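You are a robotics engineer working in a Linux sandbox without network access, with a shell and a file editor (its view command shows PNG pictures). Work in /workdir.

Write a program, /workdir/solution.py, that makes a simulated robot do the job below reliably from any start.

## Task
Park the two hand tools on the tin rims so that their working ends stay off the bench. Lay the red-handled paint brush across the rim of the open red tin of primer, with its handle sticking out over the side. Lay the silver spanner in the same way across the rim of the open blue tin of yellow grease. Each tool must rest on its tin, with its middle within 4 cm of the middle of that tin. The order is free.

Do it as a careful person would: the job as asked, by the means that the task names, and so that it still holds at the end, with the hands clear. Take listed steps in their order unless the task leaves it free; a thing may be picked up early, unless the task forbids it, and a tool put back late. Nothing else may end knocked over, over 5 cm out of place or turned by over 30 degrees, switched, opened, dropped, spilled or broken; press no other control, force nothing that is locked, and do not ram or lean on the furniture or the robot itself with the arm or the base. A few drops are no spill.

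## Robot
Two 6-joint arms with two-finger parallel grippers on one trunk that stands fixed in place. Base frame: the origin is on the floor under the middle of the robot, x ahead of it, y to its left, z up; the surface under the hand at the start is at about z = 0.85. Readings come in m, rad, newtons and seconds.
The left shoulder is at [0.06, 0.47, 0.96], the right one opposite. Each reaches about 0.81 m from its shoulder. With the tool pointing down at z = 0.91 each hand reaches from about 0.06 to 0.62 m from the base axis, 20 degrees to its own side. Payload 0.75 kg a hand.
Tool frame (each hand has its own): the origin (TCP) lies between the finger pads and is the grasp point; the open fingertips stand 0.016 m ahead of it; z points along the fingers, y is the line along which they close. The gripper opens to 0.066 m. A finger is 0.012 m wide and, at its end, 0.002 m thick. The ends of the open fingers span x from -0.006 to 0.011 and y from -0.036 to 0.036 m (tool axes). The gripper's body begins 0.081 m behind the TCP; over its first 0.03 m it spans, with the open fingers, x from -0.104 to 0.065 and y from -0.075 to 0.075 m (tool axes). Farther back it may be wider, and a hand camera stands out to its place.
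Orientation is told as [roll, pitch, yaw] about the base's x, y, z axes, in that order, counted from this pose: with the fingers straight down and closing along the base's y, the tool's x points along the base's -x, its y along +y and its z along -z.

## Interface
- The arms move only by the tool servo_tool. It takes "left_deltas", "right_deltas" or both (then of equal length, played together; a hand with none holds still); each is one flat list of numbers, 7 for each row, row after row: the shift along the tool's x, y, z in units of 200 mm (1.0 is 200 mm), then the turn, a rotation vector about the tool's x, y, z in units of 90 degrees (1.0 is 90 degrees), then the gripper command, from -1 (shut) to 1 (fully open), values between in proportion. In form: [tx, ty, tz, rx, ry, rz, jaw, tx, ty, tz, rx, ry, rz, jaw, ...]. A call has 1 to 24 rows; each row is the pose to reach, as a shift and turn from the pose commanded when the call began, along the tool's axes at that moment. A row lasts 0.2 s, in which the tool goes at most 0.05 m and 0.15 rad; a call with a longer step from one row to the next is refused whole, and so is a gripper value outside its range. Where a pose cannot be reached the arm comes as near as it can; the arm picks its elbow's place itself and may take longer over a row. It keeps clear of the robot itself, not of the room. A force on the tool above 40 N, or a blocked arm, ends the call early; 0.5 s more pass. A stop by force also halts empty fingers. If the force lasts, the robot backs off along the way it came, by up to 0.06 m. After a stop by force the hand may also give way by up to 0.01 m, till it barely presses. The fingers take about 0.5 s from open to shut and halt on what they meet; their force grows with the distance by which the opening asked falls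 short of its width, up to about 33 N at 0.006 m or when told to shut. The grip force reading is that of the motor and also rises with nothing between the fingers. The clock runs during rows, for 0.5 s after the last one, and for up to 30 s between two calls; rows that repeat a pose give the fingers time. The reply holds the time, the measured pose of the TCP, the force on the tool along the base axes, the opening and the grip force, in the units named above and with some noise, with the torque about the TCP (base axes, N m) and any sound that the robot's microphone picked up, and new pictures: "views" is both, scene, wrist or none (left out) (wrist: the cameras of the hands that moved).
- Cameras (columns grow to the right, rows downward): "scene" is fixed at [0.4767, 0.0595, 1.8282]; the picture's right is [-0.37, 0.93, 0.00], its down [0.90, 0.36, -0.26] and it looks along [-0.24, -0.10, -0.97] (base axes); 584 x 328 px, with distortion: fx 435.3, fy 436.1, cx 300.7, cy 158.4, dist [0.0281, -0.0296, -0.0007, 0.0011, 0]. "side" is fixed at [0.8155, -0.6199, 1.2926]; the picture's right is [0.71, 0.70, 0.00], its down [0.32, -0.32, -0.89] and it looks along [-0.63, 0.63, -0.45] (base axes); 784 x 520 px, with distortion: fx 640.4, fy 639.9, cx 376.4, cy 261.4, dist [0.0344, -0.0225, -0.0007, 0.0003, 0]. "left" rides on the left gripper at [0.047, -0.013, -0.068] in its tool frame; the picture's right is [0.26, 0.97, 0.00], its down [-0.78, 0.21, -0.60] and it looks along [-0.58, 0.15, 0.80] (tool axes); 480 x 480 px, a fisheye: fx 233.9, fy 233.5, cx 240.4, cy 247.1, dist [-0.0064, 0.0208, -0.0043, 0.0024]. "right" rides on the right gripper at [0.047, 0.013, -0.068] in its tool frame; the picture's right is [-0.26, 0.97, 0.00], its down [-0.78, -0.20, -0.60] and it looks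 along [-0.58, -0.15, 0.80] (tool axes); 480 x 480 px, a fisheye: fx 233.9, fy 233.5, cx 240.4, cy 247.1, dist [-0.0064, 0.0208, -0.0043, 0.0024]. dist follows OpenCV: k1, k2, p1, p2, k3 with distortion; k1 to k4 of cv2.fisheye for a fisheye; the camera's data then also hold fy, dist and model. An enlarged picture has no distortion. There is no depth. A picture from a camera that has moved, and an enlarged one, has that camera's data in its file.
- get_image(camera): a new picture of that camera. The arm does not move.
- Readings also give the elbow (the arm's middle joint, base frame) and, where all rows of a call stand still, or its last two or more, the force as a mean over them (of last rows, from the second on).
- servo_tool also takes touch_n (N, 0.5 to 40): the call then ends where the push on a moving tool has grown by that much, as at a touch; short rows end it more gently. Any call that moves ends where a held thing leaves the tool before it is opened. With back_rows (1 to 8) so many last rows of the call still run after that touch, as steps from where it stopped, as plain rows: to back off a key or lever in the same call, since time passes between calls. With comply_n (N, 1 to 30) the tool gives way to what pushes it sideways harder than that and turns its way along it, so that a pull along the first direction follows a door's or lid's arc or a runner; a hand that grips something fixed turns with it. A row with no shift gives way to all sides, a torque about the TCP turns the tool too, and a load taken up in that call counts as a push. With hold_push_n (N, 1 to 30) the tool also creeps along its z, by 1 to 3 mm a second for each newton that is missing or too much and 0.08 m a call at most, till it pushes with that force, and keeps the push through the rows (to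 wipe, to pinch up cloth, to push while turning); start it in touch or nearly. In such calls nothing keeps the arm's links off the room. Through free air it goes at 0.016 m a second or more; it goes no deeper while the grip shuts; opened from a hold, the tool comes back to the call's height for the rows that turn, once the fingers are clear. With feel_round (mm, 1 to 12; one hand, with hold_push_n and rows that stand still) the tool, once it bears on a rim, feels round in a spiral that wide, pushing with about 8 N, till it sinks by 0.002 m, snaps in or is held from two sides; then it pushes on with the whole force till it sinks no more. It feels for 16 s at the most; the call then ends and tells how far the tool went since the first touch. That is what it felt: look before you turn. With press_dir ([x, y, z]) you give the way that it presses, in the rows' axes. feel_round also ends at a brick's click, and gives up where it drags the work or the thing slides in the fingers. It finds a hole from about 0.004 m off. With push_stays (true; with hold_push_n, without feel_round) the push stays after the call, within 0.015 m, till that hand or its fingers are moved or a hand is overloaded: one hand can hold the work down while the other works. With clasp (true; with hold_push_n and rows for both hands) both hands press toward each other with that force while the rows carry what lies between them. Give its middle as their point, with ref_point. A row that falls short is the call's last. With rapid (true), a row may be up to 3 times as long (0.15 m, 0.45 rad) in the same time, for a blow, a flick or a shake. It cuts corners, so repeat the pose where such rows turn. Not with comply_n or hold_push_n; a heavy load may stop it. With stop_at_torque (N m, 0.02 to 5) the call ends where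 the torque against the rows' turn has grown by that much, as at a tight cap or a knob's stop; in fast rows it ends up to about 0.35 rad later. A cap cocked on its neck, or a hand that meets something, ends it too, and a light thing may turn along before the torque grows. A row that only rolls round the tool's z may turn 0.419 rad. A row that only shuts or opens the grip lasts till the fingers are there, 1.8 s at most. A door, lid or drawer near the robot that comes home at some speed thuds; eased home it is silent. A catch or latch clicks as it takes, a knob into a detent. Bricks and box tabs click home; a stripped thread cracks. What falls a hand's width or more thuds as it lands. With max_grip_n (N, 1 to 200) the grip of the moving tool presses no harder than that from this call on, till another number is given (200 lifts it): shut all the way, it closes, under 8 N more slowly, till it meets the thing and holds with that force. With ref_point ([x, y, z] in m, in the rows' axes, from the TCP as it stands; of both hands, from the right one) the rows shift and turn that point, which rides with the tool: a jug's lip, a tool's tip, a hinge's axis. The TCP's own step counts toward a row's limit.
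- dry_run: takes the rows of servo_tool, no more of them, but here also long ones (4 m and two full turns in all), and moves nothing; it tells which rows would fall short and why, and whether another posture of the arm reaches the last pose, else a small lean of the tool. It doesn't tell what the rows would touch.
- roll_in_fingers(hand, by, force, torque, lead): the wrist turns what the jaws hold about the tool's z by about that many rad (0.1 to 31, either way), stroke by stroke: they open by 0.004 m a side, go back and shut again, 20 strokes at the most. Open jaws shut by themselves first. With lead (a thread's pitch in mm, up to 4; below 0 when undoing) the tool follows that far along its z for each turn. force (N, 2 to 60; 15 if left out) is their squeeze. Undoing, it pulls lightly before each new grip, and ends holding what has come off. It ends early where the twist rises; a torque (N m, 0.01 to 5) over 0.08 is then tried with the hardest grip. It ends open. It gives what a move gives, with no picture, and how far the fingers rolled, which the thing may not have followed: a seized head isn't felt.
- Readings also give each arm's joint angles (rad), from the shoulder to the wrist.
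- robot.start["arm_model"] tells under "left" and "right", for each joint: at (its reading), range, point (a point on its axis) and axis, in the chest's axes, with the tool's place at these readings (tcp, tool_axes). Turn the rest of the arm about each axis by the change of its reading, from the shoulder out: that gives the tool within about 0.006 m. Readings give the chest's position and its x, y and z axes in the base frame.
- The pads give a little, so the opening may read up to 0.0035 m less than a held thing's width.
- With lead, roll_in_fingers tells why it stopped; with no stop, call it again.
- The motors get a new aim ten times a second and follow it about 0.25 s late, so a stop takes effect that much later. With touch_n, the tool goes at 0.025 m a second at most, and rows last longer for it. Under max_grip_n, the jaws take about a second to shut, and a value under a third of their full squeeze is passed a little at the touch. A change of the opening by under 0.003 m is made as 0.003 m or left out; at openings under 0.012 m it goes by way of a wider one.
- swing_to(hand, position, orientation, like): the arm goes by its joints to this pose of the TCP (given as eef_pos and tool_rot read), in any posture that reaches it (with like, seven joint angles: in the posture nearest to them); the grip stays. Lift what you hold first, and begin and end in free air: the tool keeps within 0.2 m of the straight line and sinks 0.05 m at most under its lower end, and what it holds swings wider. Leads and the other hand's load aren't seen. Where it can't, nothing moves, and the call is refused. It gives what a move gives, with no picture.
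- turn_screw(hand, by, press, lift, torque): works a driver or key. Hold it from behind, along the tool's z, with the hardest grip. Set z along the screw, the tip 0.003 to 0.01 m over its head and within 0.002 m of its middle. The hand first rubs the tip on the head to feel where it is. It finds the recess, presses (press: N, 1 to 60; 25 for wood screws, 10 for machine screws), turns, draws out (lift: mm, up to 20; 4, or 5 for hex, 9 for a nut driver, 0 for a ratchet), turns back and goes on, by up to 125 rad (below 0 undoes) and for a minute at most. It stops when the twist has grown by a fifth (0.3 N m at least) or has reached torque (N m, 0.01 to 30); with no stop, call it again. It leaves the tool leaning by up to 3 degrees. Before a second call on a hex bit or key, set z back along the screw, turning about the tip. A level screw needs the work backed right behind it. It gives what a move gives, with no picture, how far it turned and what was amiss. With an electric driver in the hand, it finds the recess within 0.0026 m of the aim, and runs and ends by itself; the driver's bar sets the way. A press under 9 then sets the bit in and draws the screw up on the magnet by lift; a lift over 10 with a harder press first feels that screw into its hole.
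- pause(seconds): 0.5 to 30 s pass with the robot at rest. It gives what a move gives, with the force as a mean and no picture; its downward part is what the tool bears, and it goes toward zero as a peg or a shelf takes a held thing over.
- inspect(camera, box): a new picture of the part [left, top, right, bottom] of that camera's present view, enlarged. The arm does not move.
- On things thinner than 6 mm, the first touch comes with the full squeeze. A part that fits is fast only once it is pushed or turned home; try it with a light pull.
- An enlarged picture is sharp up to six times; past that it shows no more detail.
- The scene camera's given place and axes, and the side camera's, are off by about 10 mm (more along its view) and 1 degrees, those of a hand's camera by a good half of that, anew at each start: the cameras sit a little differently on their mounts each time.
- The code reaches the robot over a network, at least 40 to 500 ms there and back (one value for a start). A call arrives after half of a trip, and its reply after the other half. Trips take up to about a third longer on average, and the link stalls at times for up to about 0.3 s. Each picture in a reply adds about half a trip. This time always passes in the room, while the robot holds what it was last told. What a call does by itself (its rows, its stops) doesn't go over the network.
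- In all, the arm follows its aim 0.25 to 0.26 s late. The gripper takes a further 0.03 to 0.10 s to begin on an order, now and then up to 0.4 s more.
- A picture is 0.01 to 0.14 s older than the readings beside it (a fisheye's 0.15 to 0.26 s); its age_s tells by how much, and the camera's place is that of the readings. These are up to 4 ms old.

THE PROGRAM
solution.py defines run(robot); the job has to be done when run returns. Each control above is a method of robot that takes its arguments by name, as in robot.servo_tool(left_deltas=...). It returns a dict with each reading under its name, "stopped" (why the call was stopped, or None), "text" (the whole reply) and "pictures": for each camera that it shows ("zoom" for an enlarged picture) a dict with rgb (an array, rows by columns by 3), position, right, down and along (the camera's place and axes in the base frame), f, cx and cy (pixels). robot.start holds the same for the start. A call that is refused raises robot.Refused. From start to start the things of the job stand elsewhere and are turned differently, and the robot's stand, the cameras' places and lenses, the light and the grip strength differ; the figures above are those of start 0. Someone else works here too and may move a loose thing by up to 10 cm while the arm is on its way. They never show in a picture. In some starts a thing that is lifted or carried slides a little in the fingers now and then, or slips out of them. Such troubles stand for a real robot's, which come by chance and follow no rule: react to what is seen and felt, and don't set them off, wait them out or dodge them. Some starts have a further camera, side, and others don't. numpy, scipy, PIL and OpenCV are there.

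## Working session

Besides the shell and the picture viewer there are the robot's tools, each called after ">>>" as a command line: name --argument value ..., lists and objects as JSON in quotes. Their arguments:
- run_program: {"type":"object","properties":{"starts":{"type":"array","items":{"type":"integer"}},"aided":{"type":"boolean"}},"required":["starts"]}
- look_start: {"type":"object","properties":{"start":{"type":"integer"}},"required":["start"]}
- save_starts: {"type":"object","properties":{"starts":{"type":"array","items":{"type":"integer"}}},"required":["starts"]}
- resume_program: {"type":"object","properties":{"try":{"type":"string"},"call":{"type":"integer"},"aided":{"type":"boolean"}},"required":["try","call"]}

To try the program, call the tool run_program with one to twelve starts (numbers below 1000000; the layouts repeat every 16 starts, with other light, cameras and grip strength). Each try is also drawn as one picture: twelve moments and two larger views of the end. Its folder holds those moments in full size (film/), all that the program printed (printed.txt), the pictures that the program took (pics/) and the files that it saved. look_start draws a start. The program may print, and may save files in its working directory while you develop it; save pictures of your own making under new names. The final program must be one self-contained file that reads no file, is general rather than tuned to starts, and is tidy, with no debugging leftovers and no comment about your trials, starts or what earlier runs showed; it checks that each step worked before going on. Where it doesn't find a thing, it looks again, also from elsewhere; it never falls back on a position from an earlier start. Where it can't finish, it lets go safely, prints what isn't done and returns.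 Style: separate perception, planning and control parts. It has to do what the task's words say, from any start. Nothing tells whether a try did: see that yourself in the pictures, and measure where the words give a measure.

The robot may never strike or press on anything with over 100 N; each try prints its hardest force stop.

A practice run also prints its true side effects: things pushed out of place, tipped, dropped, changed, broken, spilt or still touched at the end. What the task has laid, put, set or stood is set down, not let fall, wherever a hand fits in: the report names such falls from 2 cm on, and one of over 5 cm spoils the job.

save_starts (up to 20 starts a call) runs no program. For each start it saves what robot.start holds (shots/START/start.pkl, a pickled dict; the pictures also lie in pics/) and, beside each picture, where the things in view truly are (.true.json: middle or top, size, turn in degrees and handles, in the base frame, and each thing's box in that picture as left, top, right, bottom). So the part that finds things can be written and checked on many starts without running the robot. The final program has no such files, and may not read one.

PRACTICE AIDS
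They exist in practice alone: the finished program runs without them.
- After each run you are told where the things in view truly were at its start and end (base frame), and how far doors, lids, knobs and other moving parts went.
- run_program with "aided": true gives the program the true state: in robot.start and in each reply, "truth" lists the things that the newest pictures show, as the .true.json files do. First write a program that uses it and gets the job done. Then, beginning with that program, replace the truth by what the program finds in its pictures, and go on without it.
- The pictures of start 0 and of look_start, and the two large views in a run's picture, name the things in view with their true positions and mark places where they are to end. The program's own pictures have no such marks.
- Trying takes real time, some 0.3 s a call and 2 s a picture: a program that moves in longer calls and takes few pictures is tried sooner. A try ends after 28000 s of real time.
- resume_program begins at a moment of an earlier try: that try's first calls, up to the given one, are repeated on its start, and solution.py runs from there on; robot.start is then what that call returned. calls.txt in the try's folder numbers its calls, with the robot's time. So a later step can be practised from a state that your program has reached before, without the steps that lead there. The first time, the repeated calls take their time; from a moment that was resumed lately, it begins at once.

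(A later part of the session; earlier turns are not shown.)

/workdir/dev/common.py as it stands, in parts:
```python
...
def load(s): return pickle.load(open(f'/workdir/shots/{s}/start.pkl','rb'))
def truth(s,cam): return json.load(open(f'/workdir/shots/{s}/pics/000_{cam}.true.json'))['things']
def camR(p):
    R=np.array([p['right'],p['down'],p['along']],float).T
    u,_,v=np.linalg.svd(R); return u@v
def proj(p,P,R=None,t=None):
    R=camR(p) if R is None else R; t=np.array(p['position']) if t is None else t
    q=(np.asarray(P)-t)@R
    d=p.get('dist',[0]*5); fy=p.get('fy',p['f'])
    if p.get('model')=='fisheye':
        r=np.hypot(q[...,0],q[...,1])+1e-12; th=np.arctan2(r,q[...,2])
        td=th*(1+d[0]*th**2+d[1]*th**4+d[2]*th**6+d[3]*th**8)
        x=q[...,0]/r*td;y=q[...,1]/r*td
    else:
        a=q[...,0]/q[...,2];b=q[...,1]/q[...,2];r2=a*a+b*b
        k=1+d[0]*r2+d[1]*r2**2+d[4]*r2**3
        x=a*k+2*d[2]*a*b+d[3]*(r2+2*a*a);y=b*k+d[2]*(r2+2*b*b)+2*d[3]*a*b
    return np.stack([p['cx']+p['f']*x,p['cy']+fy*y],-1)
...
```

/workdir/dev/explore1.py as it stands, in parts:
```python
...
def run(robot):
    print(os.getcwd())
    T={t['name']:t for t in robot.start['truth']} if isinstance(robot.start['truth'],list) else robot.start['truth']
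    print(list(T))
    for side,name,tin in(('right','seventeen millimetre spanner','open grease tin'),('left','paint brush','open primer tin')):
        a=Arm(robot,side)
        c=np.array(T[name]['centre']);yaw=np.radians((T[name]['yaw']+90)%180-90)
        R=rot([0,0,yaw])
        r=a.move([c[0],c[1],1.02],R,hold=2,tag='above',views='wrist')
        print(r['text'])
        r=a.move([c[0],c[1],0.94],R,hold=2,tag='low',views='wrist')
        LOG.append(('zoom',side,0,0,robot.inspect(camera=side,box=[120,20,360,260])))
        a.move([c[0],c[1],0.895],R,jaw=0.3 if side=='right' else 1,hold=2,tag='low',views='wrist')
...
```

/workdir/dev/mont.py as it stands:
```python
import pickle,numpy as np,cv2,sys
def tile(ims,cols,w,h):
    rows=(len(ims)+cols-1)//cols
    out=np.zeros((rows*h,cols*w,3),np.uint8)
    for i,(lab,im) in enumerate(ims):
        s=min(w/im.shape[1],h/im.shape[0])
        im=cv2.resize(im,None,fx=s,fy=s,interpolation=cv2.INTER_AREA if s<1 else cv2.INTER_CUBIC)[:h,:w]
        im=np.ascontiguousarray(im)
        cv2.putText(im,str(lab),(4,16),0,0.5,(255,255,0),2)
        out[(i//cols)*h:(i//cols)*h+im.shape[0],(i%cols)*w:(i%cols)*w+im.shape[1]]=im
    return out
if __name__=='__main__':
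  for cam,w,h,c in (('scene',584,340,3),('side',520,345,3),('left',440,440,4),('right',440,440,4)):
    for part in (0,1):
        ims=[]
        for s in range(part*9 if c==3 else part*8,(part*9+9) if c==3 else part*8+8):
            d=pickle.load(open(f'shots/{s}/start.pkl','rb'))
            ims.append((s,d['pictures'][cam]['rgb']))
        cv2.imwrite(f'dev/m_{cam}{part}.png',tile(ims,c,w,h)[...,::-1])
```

View /workdir/dev/v.png

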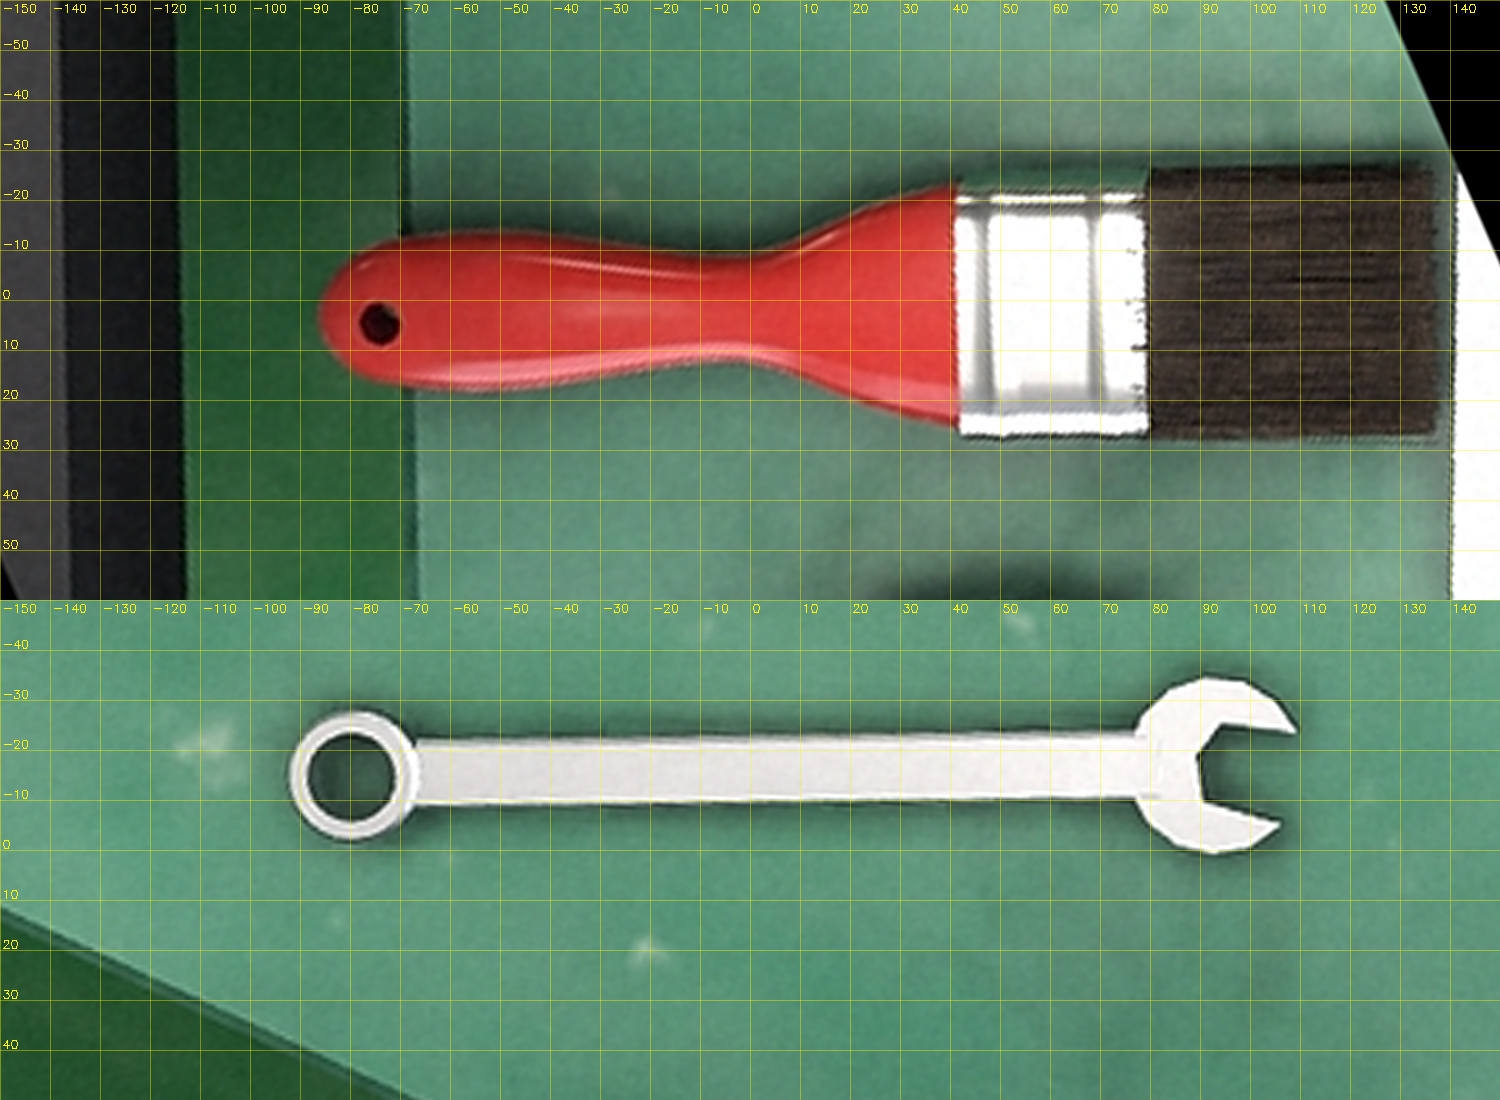

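View /workdir/dev/v2.png

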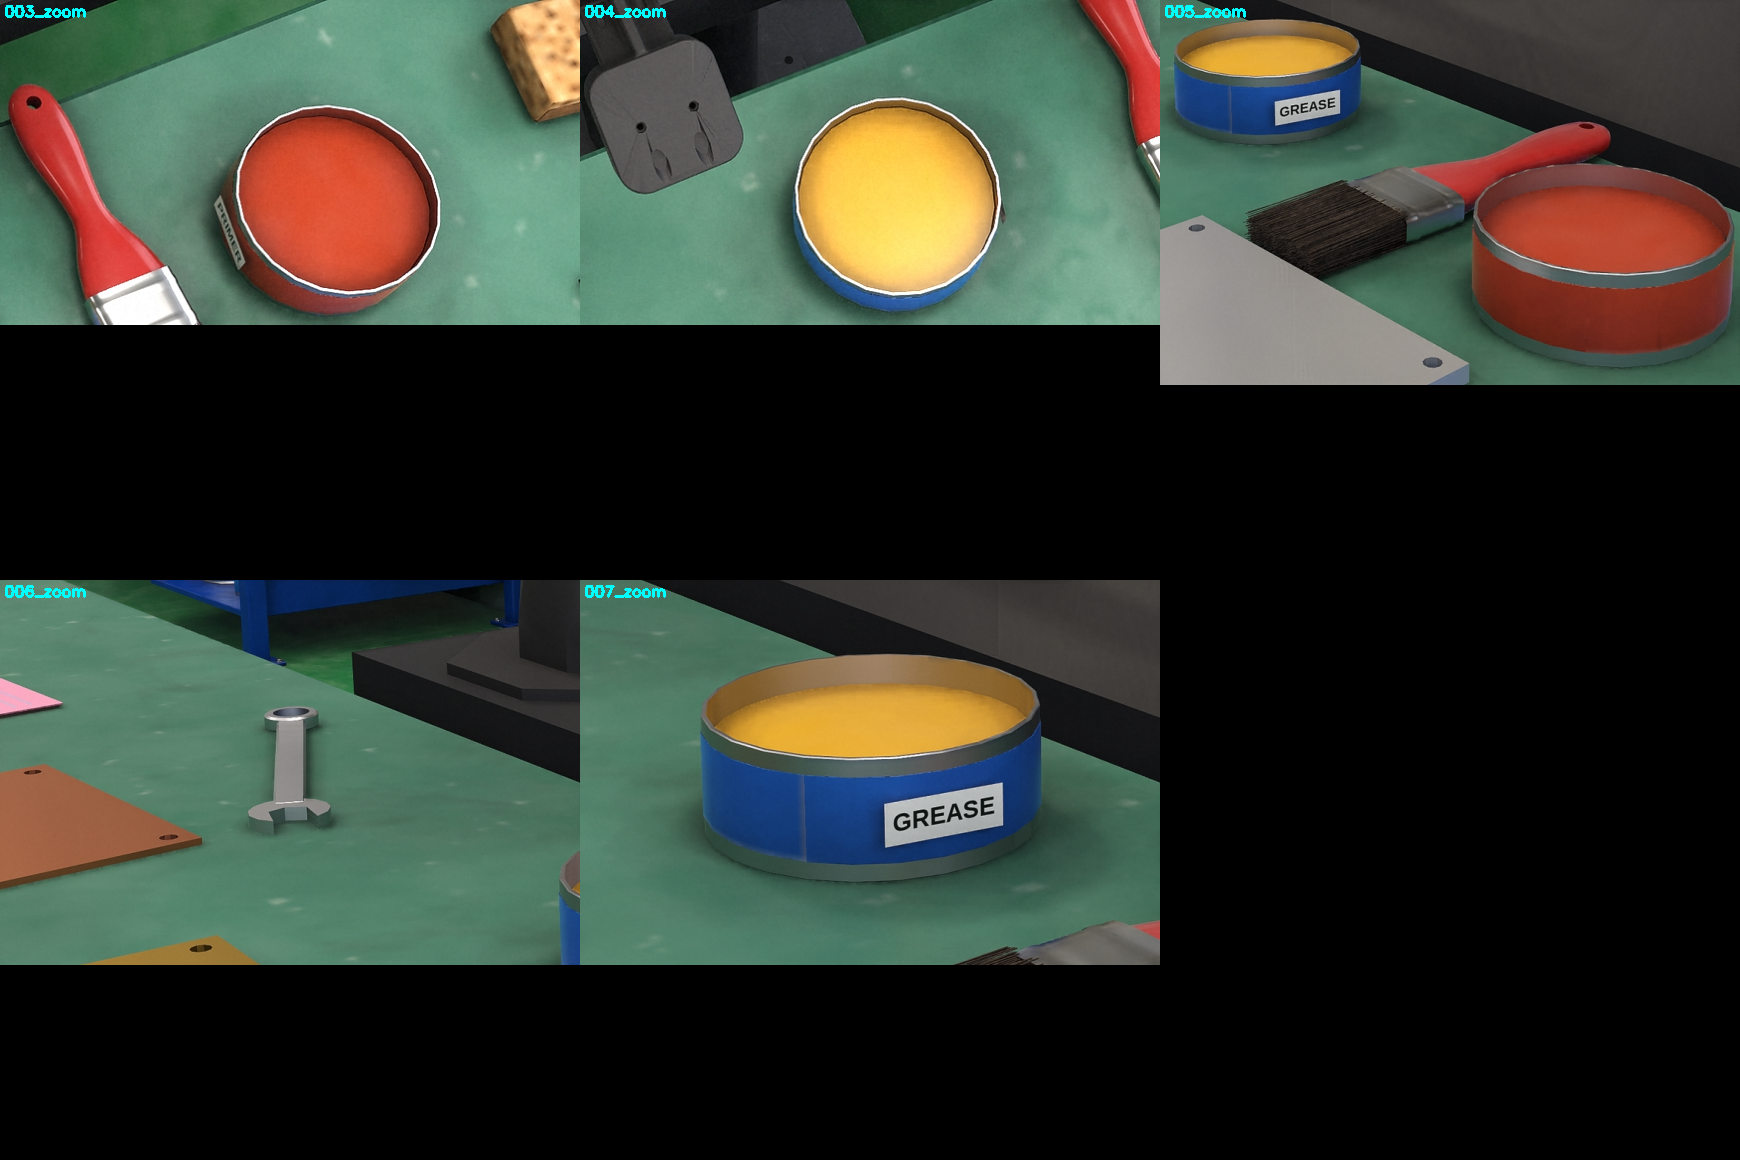

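```bash
cd /workdir; cat >> dev/common.py <<'E'
def pic(f):
    p=json.load(open(f+'.json'));p['rgb']=np.ascontiguousarray(cv2.imread(f+'.png')[...,::-1])
    for k in('position','right','down','along'):p[k]=np.array(p[k])
    return p
R0=np.diag([-1.,1,-1])
def hand(r,side): return Rot.from_euler('xyz',r[side+'_tool_rot']).as_matrix()@R0,np.array(r[side+'_eef_pos'])
E
cat > /tmp/d.py <<'E'
import sys; sys.path.insert(0,'/workdir/dev')
from common import *
from mont import tile
from scipy.ndimage import map_coordinates
np.set_printoptions(precision=4,suppress=True,linewidth=200)
# platform corner
def ray(p,u):
    R=camR(p);d=R@np.array([(u[0]-p['cx'])/p['f'],(u[1]-p['cy'])/p['f'],1]);return p['position'],d/np.linalg.norm(d)
a=pic('runs/003_start9/pics/006_zoom');k=a['rgb'].shape[1]/580
rays=[ray(a,(353*k,72*k)),ray(pic('runs/003_start9/pics/000_scene'),(68,236))]
A=sum(np.eye(3)-np.outer(d,d) for o,d in rays);b=sum((np.eye(3)-np.outer(d,d))@o for o,d in rays);print('platform corner',np.linalg.solve(A,b))
data=[]
for cam in('left','right'):
  for s in range(20):
    d=load(s);data.append(((s,cam),d['pictures'][cam],*hand(d,cam),d[cam+'_width']))
for tag,side,_,_,r in pickle.load(open('runs/002_start0/log.pkl','rb')):
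    if side in r['pictures'] and side+'_width' in r and tag in('low','open','up','lift') and r[side+'_width']>0.02: data.append(((0,side),r['pictures'][side],*hand(r,side),r[side+'_width']))
keys=sorted(set(d[0] for d in data))
def model(g,w):
    xa,xb,a1,b1,a2,b2,th=g
    P=[];Q=[]
    for sg in(-1,1):
        for l in np.linspace(0.002,0.03,10):
            P.append([xa+a1*l,sg*(w/2+th+b1*l),.016-l]);Q.append([1,sg,0])
            P.append([xb-a2*l,sg*(w/2+b2*l),.016-l]);Q.append([-1,-sg,0])
        for f in(.25,.5,.75):
            P.append([xa*f+xb*(1-f),sg*w/2,.016]);Q.append([0,-sg,1])
    return np.array(P),np.array(Q,float)
g=np.array([.005,-.005,.3,.3,.3,0,.002]);off={k:np.zeros(3) for k in keys}
for it,N in enumerate((25,18,12,8,5,3,3)):
    obs=[]
    for key,p,R,t,w in data:
        P,Q=model(g,w);W=t+(P+off[key])@R.T
        u=proj(p,W);n=proj(p,W+1e-3*Q@R.T)-u
        # make normal perpendicular to the edge
        T=np.zeros_like(P);m=len(P)//2
        for o in(0,m):
            T[o:o+20:2]=P[o+18]-P[o];T[o+1:o+20:2]=P[o+19]-P[o+1];T[o+20:o+23]=[1,0,0]
        tt=proj(p,W+1e-2*T@R.T)-u;nn=np.c_[-tt[:,1],tt[:,0]];nn/=np.linalg.norm(nn,axis=1)[:,None];nn*=np.sign((nn*n).sum(1))[:,None]
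        V=np.minimum(p['rgb'].max(2).astype(float),130)
        s=np.arange(-N-2,N+2.01,.5);S=u[:,None]+s[None,:,None]*nn[:,None]
        pr=map_coordinates(V,[S[...,1],S[...,0]],order=1);gr=pr[:,8:]-pr[:,:-8];gr2=pr[:,6:-2]-pr[:,2:-6]
        j=(gr+gr2).argmax(1);wt=np.clip(gr.max(1)/60,0,1)
        obs.append((u+s[4:-4][j][:,None]*nn,nn,wt))
    def res(x):
        gg=x[:7] if it>0 else g;out=[]
        for (key,p,R,t,w),(v,nn,wt) in zip(data,obs):
            o=x[7+3*keys.index(key):][:3];P,_=model(gg,w)
            out.append(wt*((proj(p,t+(P+o)@R.T)-v)*nn).sum(1))
        return np.r_[np.concatenate(out),x[7:]/0.004*.5,x[7:].reshape(-1,3).mean(0)/0.0002,(x[6]-.002)/.0005]
    r=least_squares(res,np.r_[g,np.concatenate([off[k] for k in keys])],loss='soft_l1',f_scale=max(1,N/6),max_nfev=6,x_scale='jac')
    g=r.x[:7];off={k:r.x[7+3*i:][:3] for i,k in enumerate(keys)}
    print(N,g,np.median(abs(r.fun)))
O=np.array([off[k] for k in keys]);print(O.std(0)*1000,abs(O).max(0)*1000)
ims=[]
for key,p,R,t,w in data[3:5]+data[24:26]+data[-7:-5]:
    im=cv2.resize((255*(p['rgb']/255.)**0.6).astype(np.uint8),None,fx=2,fy=2)
    for u in proj(p,t+(model(g,w)[0]+off[key])@R.T): cv2.circle(im,tuple(np.round(u*2+.5).astype(int)),2,(255,0,255),-1)
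    # hull
    for sg in(-1,1):
      for l in np.linspace(0.03,0.075,10):
        for P in([g[0]+g[2]*l,sg*(w/2+g[6]+g[3]*l),.016-l],[g[1]-g[4]*l,sg*(w/2+g[5]*l),.016-l]):
            cv2.circle(im,tuple(np.round(proj(p,t+R@(P+off[key]))*2).astype(int)),2,(0,255,255),-1)
    ims.append((key,im))
cv2.imwrite('dev/v.png',tile(ims,3,580,580)[...,::-1])
E
time python3 /tmp/d.py
```

```text
platform corner [ 0.1866 -0.5922  0.8425]
25 [ 0.005 -0.005  0.3    0.3    0.3   -0.     0.002] 2.350411233371813
18 [ 0.0054 -0.0026  0.2719  0.2575  0.31    0.0614  0.0035] 0.5180613168920217
12 [ 0.0055 -0.003   0.2617  0.2694  0.3131  0.0721  0.0039] 0.4371546649610476
8 [ 0.0055 -0.0031  0.2585  0.2766  0.3152  0.0749  0.004 ] 0.4448744591255502
5 [ 0.0056 -0.0032  0.2402  0.3249  0.3359  0.0869  0.0041] 0.4026815538435394
3 [ 0.0056 -0.0032  0.2352  0.3377  0.3411  0.0898  0.0041] 0.4493920881435044
3 [ 0.0057 -0.0031  0.2285  0.3568  0.3487  0.093   0.004 ] 0.45689900892334845
[4.5863 3.4187 6.7318] [11.1777  8.2473 24.4923]
real	0m17.177s
user	0m19.303s
sys	0m0.253s
```

View /workdir/dev/v.png

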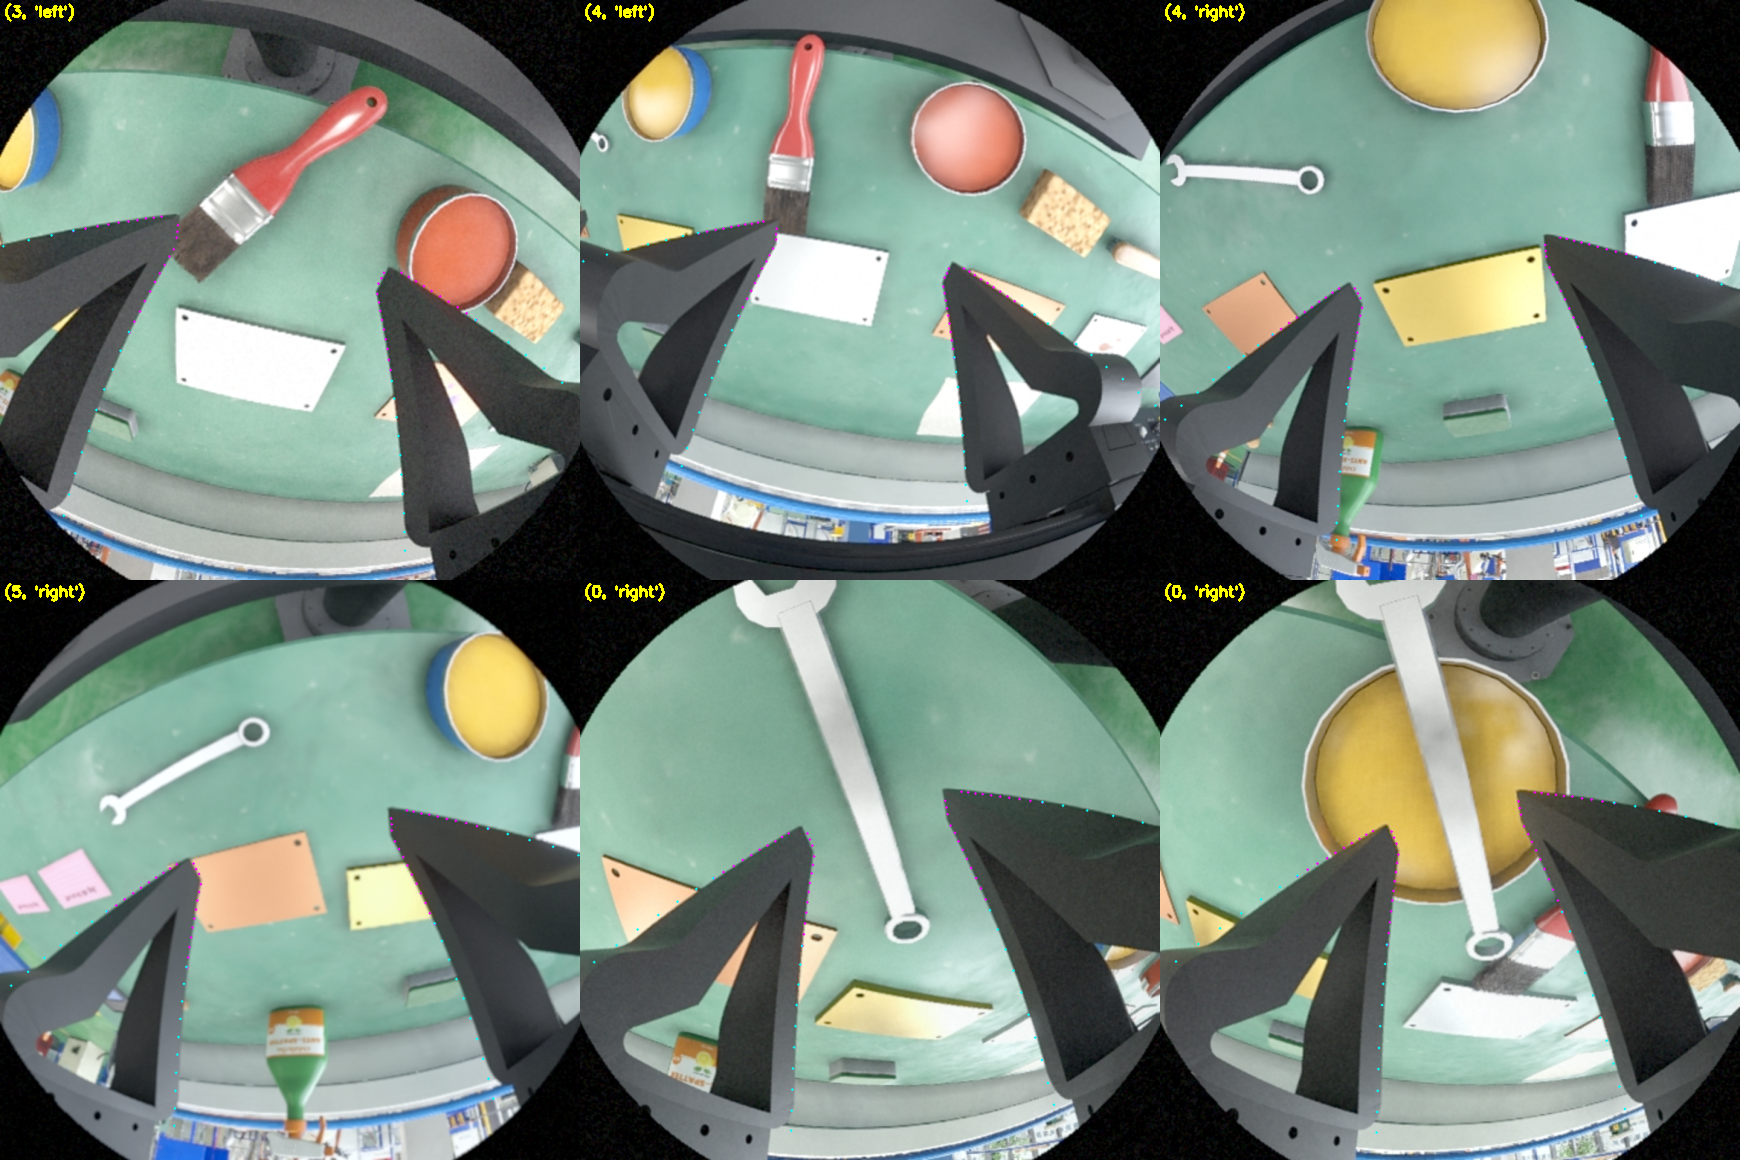

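```bash
cd /workdir; mkdir -p src; cat > src/a_head.py <<'E'
"""Park the paint brush and the spanner across the rims of their tins.

Perception fits outline models of the things to the pictures, planning picks an
arm and the hand's attitude, and control steers by the hand's own camera, which
is calibrated on the fingers, and feels for the bench and the rim.
"""
from dataclasses import dataclass
from itertools import product

import cv2
import numpy as np
from scipy.ndimage import map_coordinates
from scipy.optimize import least_squares
from scipy.spatial.transform import Rotation

BENCH_Z = 0.85
TIN_RADIUS = 0.0555
TIN_HEIGHT = 0.040
TIP_AHEAD = 0.016           # fingertips beyond the TCP
FULL_OPENING = 0.066
FINGERS_DOWN = np.diag([-1.0, 1.0, -1.0])
UP = np.array([0.0, 0.0, 1.0])


def turn(axes, angles):
    return Rotation.from_euler(axes, angles).as_matrix()


def wrap(angle):
    return (angle + np.pi) % (2 * np.pi) - np.pi


def ramp(values, zero, one):
    return np.clip((values - zero) / (one - zero), 0.0, 1.0)


@dataclass
class Pose:
    """A place and an attitude in the base frame."""
    p: np.ndarray
    R: np.ndarray

    def __call__(self, points):
        return self.p + np.asarray(points) @ self.R.T

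    def __matmul__(self, other):
        return Pose(self(other.p), self.R @ other.R)

    def inverse(self):
        return Pose(-self.R.T @ self.p, self.R.T)

    def shifted(self, by):
        return Pose(self.p + by, self.R)

    @property
    def heading(self):
        return np.arctan2(self.R[1, 0], self.R[0, 0])

    @property
    def slope(self):
        return np.arcsin(np.clip(self.R[2, 0], -1, 1))


E
cat > src/b_perception.py <<'E'
# ---------------------------------------------------------------- perception

@dataclass
class Patch:
    """A flat, evenly coloured part of a thing; outlines run anticlockwise, holes clockwise."""
    colour: str
    z: float
    weight: float
    outlines: list


class Shape:
    """What a thing looks like from above, in its own frame (x along a tool)."""

    def __init__(self, name, patches, rest_z, half_length, is_round=False):
        self.name, self.patches = name, patches
        self.rest_z, self.half_length, self.is_round = rest_z, half_length, is_round
        points, tangents, colours = [], [], []
        for patch in patches:
            for outline in patch.outlines:
                ring = np.vstack([outline, outline[:1]])
                run = np.r_[0, np.cumsum(np.linalg.norm(np.diff(ring, axis=0), axis=1))]
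                at = np.arange(0.001, run[-1], 0.003)
                here, ahead = (np.c_[np.interp(s, run, ring[:, 0]), np.interp(s, run, ring[:, 1]),
                                     np.full(len(s), patch.z)] for s in (at, at + 0.0005))
                points.append(here)
                tangents.append(ahead - here)
                colours += [patch.colour] * len(at)
        self.points, self.tangents = np.vstack(points), np.vstack(tangents)
        self.outward = np.cross(self.tangents, UP)
        self.colours = np.array(colours)

    def templates(self, heading, scale, cell):
        """For each colour, a kernel that is positive on the patch and negative round it."""
        half = int(np.ceil((self.half_length + 0.02) * scale / cell))
        spin = turn("z", heading)[:2, :2] * scale / cell
        reach = np.ones((2 * int(round(0.008 / cell)) + 1,) * 2, np.uint8)
        for patch in self.patches:
            inside = np.zeros((2 * half + 1,) * 2, np.uint8)
            cv2.fillPoly(inside, [np.int32((o @ spin.T + half) * 16) for o in patch.outlines], 1, shift=4)
            around = cv2.dilate(inside, reach) - inside
            yield patch.colour, np.float32(patch.weight * (inside / inside.sum() - around / around.sum()))


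def arc(x, radius, start, stop):
    angles = np.radians(np.linspace(start, stop, 30, endpoint=False))
    return np.c_[x + radius * np.cos(angles), radius * np.sin(angles)]


def mirrored(profile):
    """The outline of a symmetric part from its (x, half width) pairs."""
    side = np.array(profile, float)
    return np.vstack([side * [1, -1], side[::-1]])


def brush_shape():
    handle = mirrored([(-110, 1), (-107, 7), (-102, 11.3), (-94, 14.3), (-80, 15.5), (-65, 14.6), (-50, 12.3),
                       (-35, 10.3), (-28, 10.1), (-20, 11.3), (-10, 15.4), (0, 19.8), (9, 22.6), (15.8, 24)])
    ferrule = mirrored([(15.8, 22.5), (53, 22.5)])
    bristles = mirrored([(53, 25.5), (109, 26)])
    return Shape("paint brush", [Patch("red", 0.001, 0.55, [handle / 1000]),
                                 Patch("metal", 0.008, 0.25, [ferrule / 1000]),
                                 Patch("dark", 0.003, 0.20, [bristles / 1000])], 0.0085, 0.110)


def spanner_shape():
    jaw = [(98.5, -11.5), (82, -7), (81, 2), (86, 8.5), (101, 6.5)]
    body = np.vstack([arc(-88, 13, 29, 335), arc(84.5, 17.4, 201, 320), jaw, arc(84.5, 17.4, 30, 163)])
    return Shape("spanner", [Patch("metal", 0.003, 1.0, [body / 1000, arc(-88, 9, 360, 0) / 1000])],
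                 0.004, 0.101)


def tin_shape(name, colour):
    """A tin is known by the inner edge of its rim; its frame lies in the rim's middle."""
    return Shape(name, [Patch(colour, 0.0, 1.0, [arc(0, 0.0535, 0, 360)])], TIN_HEIGHT, TIN_RADIUS, True)


BRUSH, SPANNER = brush_shape(), spanner_shape()
PRIMER, GREASE = tin_shape("primer tin", "red"), tin_shape("grease tin", "yellow")


def finger_edges(side, opening, lengths):
    """The outer and the inner silhouette edge of a finger, at these lengths from its tip (tool frame)."""
    back = np.asarray(lengths)[:, None]
    outer = [0.0057, opening / 2 + 0.004, TIP_AHEAD] + back * [0.229, 0.357, -1]
    inner = [-0.0031, opening / 2, TIP_AHEAD] + back * [-0.349, 0.093, -1]
    return outer * [1, side, 1], inner * [1, side, 1]


class View:
    """A picture with its camera model and soft maps of the colours that matter."""

    def __init__(self, picture, hand=None, opening=FULL_OPENING, mount_error=np.zeros(3)):
        self.lens = picture
        self.rgb = cv2.GaussianBlur(np.float32(picture["rgb"]), (0, 0), 0.6)
        axes = np.array([picture["right"], picture["down"], picture["along"]]).T
        self.camera = Pose(np.array(picture["position"]), Rotation.from_matrix(axes).as_matrix())
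        self.hand = hand
        self.seen = np.ones(self.rgb.shape[:2], np.uint8)
        if hand is not None:
            self.camera = self.camera.shifted(hand.R @ mount_error)
            self._hide_fingers(opening)
        self.maps = self._colour_maps()

    def project(self, points):
        lens = self.lens
        x, y, z = np.moveaxis((points - self.camera.p) @ self.camera.R, -1, 0)
        k = lens["dist"]
        if lens["model"] == "fisheye":
            r = np.hypot(x, y) + 1e-12
            a = np.arctan2(r, z)
            gain = a * (1 + k[0] * a**2 + k[1] * a**4 + k[2] * a**6 + k[3] * a**8) / r
        else:
            z = np.maximum(z, 1e-3)
            r2 = np.minimum((x * x + y * y) / z**2, 1.5)
            gain = (1 + k[0] * r2 + k[1] * r2**2 + k[4] * r2**3) / z
        return np.stack([lens["cx"] + lens["f"] * gain * x, lens["cy"] + lens["fy"] * gain * y], -1)

    def _hide_fingers(self, opening):
        rows, cols = np.indices(self.seen.shape)
        self.seen[np.hypot(cols - self.lens["cx"], rows - self.lens["cy"]) > 1.12 * self.lens["f"]] = 0
        for side in (-1, 1):
            outer, inner = finger_edges(side, opening, np.linspace(0, 0.085, 18))
            flank = np.linspace(outer[-1], inner[-1] + [0, side * 0.08, 0], 8)
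            outline = np.int32(self.project(self.hand(np.vstack([outer, flank, inner[::-1]]))))
            cv2.fillPoly(self.seen, [outline], 0)
            cv2.polylines(self.seen, [outline], True, 0, 5)

    def _colour_maps(self):
        """Colours are judged against the green of the bench, which takes out light and cast."""
        r, g, b = np.moveaxis(self.rgb, -1, 0)
        value = self.rgb.max(2)
        redness, yellowness = (r - g) / (r + g + 20), (g - b) / (g + b + 20)
        bench = np.float32((redness < -0.07) & (abs(yellowness - 0.07) < 0.08) & (value > 70) & (self.seen > 0))
        size = self.seen.shape[::-1]

        def of_bench(channel, default):
            usual = np.median(channel[bench > 0]) if bench.sum() > 200 else default
            total, share = (cv2.resize(cv2.GaussianBlur(cv2.resize(m, (60, 60), interpolation=cv2.INTER_AREA),
                                                        (0, 0), 3), size) for m in (channel * bench, bench))
            return (total + 0.05 * usual) / (share + 0.05)

        green = np.maximum(redness / of_bench(redness, -0.2), 0)
        light = value / of_bench(value, 150)
        plain = ramp(green, 0.7, 0.2)
        return {
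            "red": ramp(redness, 0.03, 0.22),
            "yellow": ramp(yellowness, 0.07, 0.25) * ramp(redness, -0.04, 0.02),
            "metal": plain * ramp(redness, 0.12, 0.05) * ramp(abs(yellowness), 0.16, 0.07) * ramp(light, 0.4, 0.7),
            "dark": ramp(light, 0.75, 0.45) * ramp(abs(redness - 0.05), 0.25, 0.15),
        }

    def sample(self, image, pixels):
        return map_coordinates(image, [pixels[..., 1], pixels[..., 0]], order=1, output=np.float32)

    def normals(self, points, tangents, outward):
        """Pixels of outline points, and the outline's outward normals in the picture."""
        pixels = self.project(points)
        along = self.project(points + tangents) - pixels
        normals = np.c_[-along[:, 1], along[:, 0]] / (np.linalg.norm(along, axis=1)[:, None] + 1e-9)
        return pixels, normals * np.sign(((self.project(points + outward) - pixels) * normals).sum(1))[:, None]

    def find_edges(self, image, pixels, normals, reach):
        """How far along each normal the map falls most steeply, and by how much."""
        steps = np.arange(-reach - 2, reach + 2.01, 0.5)
        line = pixels[:, None] + steps[:, None] * normals[:, None]
        profile, seen = self.sample(image, line), self.sample(self.seen, line) > 0.99
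        fall = (profile[:, :-8] - profile[:, 8:] + profile[:, 2:-6] - profile[:, 6:-2]) / 2
        fall *= seen[:, :-8] & seen[:, 8:]
        steps = steps[4:-4]
        best = (fall * (1 - 0.4 * (steps / reach) ** 2)).argmax(1)
        peak = np.maximum(fall, 0) ** 2 * (abs(steps - steps[best][:, None]) <= 2) + 1e-9
        return (peak * steps).sum(1) / peak.sum(1), np.maximum(fall[np.arange(len(best)), best], 0)


@dataclass
class Sighting:
    pose: Pose
    support: float          # share of the outline in view that the picture bears out
    in_view: float          # share of the outline in view


def calibrate_mount(picture, hand, opening):
    """How far the hand's camera sits from its told place (tool frame), or None; found from the fingers."""
    view = View(picture)
    dark = ramp(view.rgb.max(2), 130, 50)
    points, tangents, outward = [], [], []
    for side in (-1, 1):
        outer, inner = finger_edges(side, opening, np.linspace(0.001, 0.03, 16))
        tip = [0, side * opening / 2, TIP_AHEAD] + np.linspace(-0.002, 0.0045, 8)[:, None] * [1, 0, 0]
        for edge, out in ((outer, [1, side, 0]), (inner, [-1, -side, 0]), (tip, [0, -side, 1])):
            points.append(edge)
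            tangents.append(np.tile(edge[1] - edge[0], (len(edge), 1)))
            outward.append(np.tile(out, (len(edge), 1)) * 1e-3)
    points, tangents, outward = np.vstack(points), np.vstack(tangents) @ hand.R.T, np.vstack(outward) @ hand.R.T

    def outline(error):
        return view.normals(hand(points - error), tangents, outward)

    def contrast(error):
        pixels, normals = outline(error)
        return (view.sample(dark, pixels - 4 * normals) - view.sample(dark, pixels + 4 * normals)).mean()

    across = np.arange(-0.016, 0.0161, 0.002)
    error = np.array(max(product(across, across, np.arange(-0.027, 0.028, 0.003)), key=contrast))
    for reach in (6, 4, 2):
        pixels, normals = outline(error)
        offset, strength = view.find_edges(dark, pixels, normals, reach)
        error = least_squares(lambda e: strength * (((outline(e)[0] - pixels) * normals).sum(1) - offset),
                              error, loss="soft_l1", x_scale=0.001).x
    return error if np.mean((strength > 0.3) & (abs(offset) < 1.5)) > 0.7 else None


def fit_outline(view, shape, pose, expected, height_slack=0.015, slope_slack=0.07):
    """Refine a pose on the picture's edges; height and tilt are drawn towards the expected pose."""
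    per_metre = view.lens["f"] / np.linalg.norm(pose.p - view.camera.p)
    for reach_m in (0.012, 0.008, 0.005, 0.003, 0.002, 0.002):
        reach = max(2.0, round(reach_m * per_metre))
        pixels, normals = view.normals(pose(shape.points), shape.tangents @ pose.R.T, shape.outward @ pose.R.T)
        offset, strength = np.zeros(len(pixels)), np.zeros(len(pixels))
        for patch in shape.patches:
            own = shape.colours == patch.colour
            offset[own], strength[own] = view.find_edges(view.maps[patch.colour], pixels[own], normals[own], reach)
        weight = ramp(strength, 0.1, 0.5) * np.where(shape.colours == "dark", 0.25, 0.5)
        spread = max(1.0, reach / 3)

        def moved(x, pose=pose):
            return Pose(pose.p + x[:3], Rotation.from_rotvec(x[3:]).as_matrix() @ pose.R)

        def residuals(x):
            new = moved(x)
            miss = (((view.project(new(shape.points)) - pixels) * normals).sum(1) - offset) / spread
            lean = new.R.T @ expected.R[:, 2]
            return np.r_[weight * miss / (1 + miss**2) ** 0.375, lean[0] / slope_slack, lean[1] / 0.06,
                         (new.p[2] - expected.p[2]) / height_slack, x[:3] / 0.05, x[5] / 0.3]

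        pose = moved(least_squares(residuals, np.zeros(6), x_scale=[0.002] * 3 + [0.02] * 3, max_nfev=12).x)
    in_view = view.sample(view.seen, pixels) > 0.99
    agrees = (strength > 0.25) & (abs(offset) < max(1.3, 0.0012 * per_metre)) & in_view
    return Sighting(pose, agrees.sum() / max(in_view.sum(), 1), in_view.mean())


def match_templates(view, shape, z, low, high, count=4):
    """Likely level poses at height z within the rectangle low..high, from a view laid flat."""
    cell = 0.003
    margin = shape.half_length + 0.02
    xs, ys = (np.arange(a - margin, b + margin, cell) for a, b in zip(low, high))
    grid = np.stack([*np.meshgrid(xs, ys), np.full((len(ys), len(xs)), z)], -1)
    pixels = np.float32(view.project(grid))
    flat = {patch.colour: cv2.remap(np.float32(view.maps[patch.colour] * view.seen), pixels, None, cv2.INTER_LINEAR)
            for patch in shape.patches}
    headings = [0.0] if shape.is_round else np.radians(np.arange(0, 360, 5))
    choices = list(product(headings, (0.9, 1.0, 1.1)))
    best, chosen = np.full(grid.shape[:2], -1.0), np.zeros(grid.shape[:2], int)
    for index, (heading, scale) in enumerate(choices):
        score = sum(cv2.filter2D(flat[colour], -1, kernel, borderType=cv2.BORDER_CONSTANT)
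                    for colour, kernel in shape.templates(heading, scale, cell))
        chosen[score > best] = index
        best = np.maximum(best, score)
    best[((grid[..., :2] < low) | (grid[..., :2] > high)).any(-1)] = -1
    for _ in range(count):
        peak = np.unravel_index(best.argmax(), best.shape)
        if best[peak] < 0.2:
            return
        heading, scale = choices[chosen[peak]]
        place = view.camera.p + (grid[peak] - view.camera.p) / (1.0 if view.hand is None else scale)
        for flip in ([0.0] if shape.is_round else [0.0, np.pi]):
            yield Pose(place, turn("z", heading + flip))
        best[np.linalg.norm(grid - grid[peak], axis=-1) < 0.03] = -1


def locate(view, shape, z, low, high):
    """The best sighting of a thing near height z within the rectangle low..high, or None."""
    expected = Pose(np.array([0, 0, z]), np.eye(3))
    found = [fit_outline(view, shape, pose, expected) for pose in match_templates(view, shape, z, low, high)]
    found = [s for s in found if s.in_view > 0.45]
    return max(found, key=lambda s: s.support * min(s.in_view, 0.8) ** 0.5, default=None)


E
cat > dev/t_survey.py <<'E'
import sys,time; sys.path.insert(0,'/workdir/dev')
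from common import *
from mont import tile
exec(open('/workdir/src/a_head.py').read()+open('/workdir/src/b_perception.py').read())
np.set_printoptions(precision=1,suppress=True,linewidth=200)
NAMES={'paint brush':BRUSH,'seventeen millimetre spanner':SPANNER,'open primer tin':PRIMER,'open grease tin':GREASE}
def draw(im,v,shape,s,k=1):
    for u in v.project(s.pose(shape.points)):
        if abs(u).max()<5000: cv2.circle(im,tuple(np.round((u+.5)*k-.5).astype(int)),0 if k==1 else 1,(255,0,255),-1)
if __name__=='__main__':
  cams=sys.argv[1].split(',');ims=[]
  for s in range(int(sys.argv[2]),int(sys.argv[3])):
    d=load(s);T={}
    for c in d['pictures']:
        for t in truth(s,c):T[t['name']]=t
    for cam in cams:
        p=d['pictures'][cam];t0=time.time();line=f'{s} {cam[:2]}'
        if cam in('left','right'):
            R,t=hand(d,cam);H=Pose(t,R);e=calibrate_mount(p,H,d[cam+'_width'])
            line+=f' {None if e is None else (e*1000).round().astype(int)}'
            v=View(p,H,d[cam+'_width'],np.zeros(3) if e is None else e)
        else: v=View(p)
        im=p['rgb'].copy();im[v.seen==0]//=2;im[v.seen==0,2]+=60
        for n,sh in NAMES.items():
            r=locate(v,sh,BENCH_Z+sh.rest_z,(0.15,-0.62),(0.62,0.62))
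            if r is None: line+=f' | {n[-7:]} -';continue
            e=(r.pose.p-[*T[n]['centre'][:2],BENCH_Z+sh.rest_z])*1000
            ye=0 if sh.is_round else np.degrees(wrap(r.pose.heading-np.radians(T[n]['yaw'])))
            line+=f' | {sh.name[:4]} {"BAD " if np.hypot(*e[:2])>60 else ""}{e[0]:.0f},{e[1]:.0f},{e[2]:.0f} y{ye:.0f} s{r.support:.2f} v{r.in_view:.2f}'
            draw(im,v,sh,r)
        print(line,'%.1fs'%(time.time()-t0),flush=True);ims.append((f'{s}',im))
  cv2.imwrite('/workdir/dev/v.png',tile(ims[:12],4,480,480)[...,::-1])
E
python3 dev/t_survey.py left,right 0 12
```

```text
0 le None | pain -0,-3,19 y-0 s0.91 v0.69 | span BAD 149,381,-1 y48 s0.42 v0.74 | prim 9,-6,-0 y0 s1.00 v0.88 | grea 6,-9,0 y0 s1.00 v1.00 7.8s
0 ri [-11  -4   7] | pain BAD -98,-28,-5 y-174 s0.56 v0.53 | span 6,-11,4 y1 s0.88 v0.80 | prim BAD -25,-305,-10 y0 s1.00 v0.73 | grea 3,-10,-9 y0 s1.00 v0.73 10.3s
1 le [-2  4  5] | pain -5,-10,18 y1 s0.94 v0.95 | span BAD 229,385,5 y100 s0.39 v0.82 | prim -5,-14,-9 y0 s1.00 v1.00 | grea 9,-18,5 y0 s1.00 v1.00 8.9s
1 ri [-1  1 -3] | pain -6,-17,11 y-3 s0.89 v0.57 | span -5,2,4 y-2 s0.79 v0.82 | prim BAD 84,-320,-9 y0 s1.00 v0.68 | grea 1,-3,-8 y0 s1.00 v0.68 8.1s
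2 le [-9  0  0] | pain -9,-5,14 y3 s0.70 v0.82 | span BAD 146,358,1 y-54 s0.40 v0.80 | prim -7,-6,-9 y0 s1.00 v0.85 | grea 4,-11,2 y0 s1.00 v0.60 7.5s
2 ri [-4 -6  1] | pain BAD -90,-15,-0 y-174 s0.32 v0.77 | span 2,2,16 y179 s0.68 v0.56 | prim BAD -32,-256,-7 y0 s0.99 v0.78 | grea 7,-4,-6 y0 s1.00 v0.77 7.1s
3 le [-7  5  9] | pain 16,10,6 y-2 s0.94 v0.94 | span BAD 250,437,-10 y-115 s0.34 v1.00 | prim 21,9,5 y0 s1.00 v0.74 | grea BAD 30,456,-3 y0 s0.74 v0.76 7.1s
3 ri [-8 -1  8] | pain -3,-13,2 y-2 s0.97 v0.87 | span -17,-0,11 y-2 s0.88 v1.00 | prim BAD -12,-447,-10 y0 s0.90 v1.00 | grea -5,-6,-9 y0 s1.00 v1.00 7.3s
4 le [-1  3 -7] | pain -3,27,7 y2 s0.99 v0.95 | span BAD 146,460,0 y33 s0.39 v0.71 | prim -5,20,-1 y0 s1.00 v1.00 | grea 7,16,-22 y0 s0.99 v0.64 7.6s
4 ri [0 1 4] | pain -10,-12,8 y2 s0.93 v0.69 | span 4,-2,7 y3 s0.90 v1.00 | prim BAD -11,-337,0 y0 s0.81 v0.66 | grea -4,-7,1 y0 s0.85 v0.65 7.5s
5 le [ 3 -4 -2] | pain 4,10,10 y1 s0.82 v1.00 | span BAD 131,489,16 y172 s0.39 v0.83 | prim 7,11,-0 y0 s1.00 v0.81 | grea 14,5,-14 y0 s1.00 v1.00 7.3s
5 ri [-4  0  7] | pain 14,-3,8 y-7 s0.76 v0.46 | span -4,8,1 y-3 s0.88 v1.00 | prim BAD -54,-259,-4 y0 s0.98 v0.76 | grea 9,11,-3 y0 s1.00 v0.75 7.3s
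6 le [-5 -4  6] | pain -4,-5,9 y-1 s0.85 v0.92 | span BAD 47,1103,-9 y2 s0.47 v0.88 | prim 3,-4,-5 y0 s1.00 v0.85 | grea -6,-10,1 y0 s0.89 v0.68 7.6s
6 ri [ 3 -4 -4] | pain -42,1,17 y4 s0.88 v0.99 | span -13,23,-2 y5 s0.90 v1.00 | prim -55,-6,-9 y0 s0.81 v0.53 | grea -26,11,-5 y0 s0.99 v0.91 7.3s
7 le [  8   1 -11] | pain -23,-4,16 y0 s0.94 v1.00 | span -13,-6,3 y3 s0.73 v1.00 | prim -15,-4,-8 y0 s1.00 v1.00 | grea -14,-6,1 y0 s1.00 v1.00 7.8s
7 ri [0 3 2] | pain -9,-8,4 y2 s0.80 v0.70 | span 6,7,3 y1 s0.84 v0.75 | prim BAD -17,-250,-5 y0 s0.78 v0.87 | grea -3,1,-5 y0 s0.88 v0.86 8.5s
8 le [-3  0  1] | pain -3,-17,12 y5 s0.90 v0.98 | span BAD 201,470,24 y-154 s0.39 v0.86 | prim -15,-14,-14 y0 s1.00 v1.00 | grea BAD 40,404,-26 y0 s0.90 v1.00 10.1s
8 ri [ 6  5 -4] | pain 10,-14,-7 y0 s0.62 v0.88 | span 1,-2,9 y1 s0.88 v1.00 | prim BAD -47,-417,-8 y0 s1.00 v1.00 | grea 7,-5,-8 y0 s1.00 v1.00 10.2s
9 le [ 0  3 -4] | pain -16,16,12 y-4 s0.88 v1.00 | span BAD 221,564,-9 y20 s0.36 v1.00 | prim 2,14,-6 y0 s0.99 v0.88 | grea -19,13,-21 y0 s1.00 v1.00 7.6s
9 ri [-4 -2 -7] | pain 11,-19,10 y1 s0.98 v0.56 | span 10,5,14 y1 s0.81 v0.61 | prim 10,-39,-14 y0 s0.63 v0.53 | grea 16,-3,-4 y0 s0.99 v0.62 10.8s
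10 le [0 0 0] | pain -10,14,15 y-1 s0.92 v0.81 | span BAD 251,483,-2 y173 s0.38 v0.78 | prim -6,14,7 y0 s1.00 v0.70 | grea BAD 7,267,-2 y0 s0.63 v0.73 7.1s
10 ri [ 8  0 -7] | pain 8,-6,12 y-3 s0.85 v0.83 | span -9,13,10 y-4 s0.86 v1.00 | prim BAD -11,-242,-2 y0 s0.77 v0.72 | grea 5,7,-2 y0 s0.99 v0.72 7.0s
11 le [-9  3 -5] | pain -1,-0,9 y-3 s0.91 v0.89 | span BAD 193,495,-1 y6 s0.37 v0.72 | prim 8,3,-6 y0 s1.00 v1.00 | grea BAD -41,368,-15 y0 s0.89 v1.00 7.6s
11 ri [ 1  0 -1] | pain 13,-23,7 y3 s0.87 v1.00 | span 24,-3,6 y1 s0.88 v1.00 | prim BAD 66,-363,-8 y0 s0.87 v0.98 | grea 18,-4,-7 y0 s0.98 v0.97 8.0s
```

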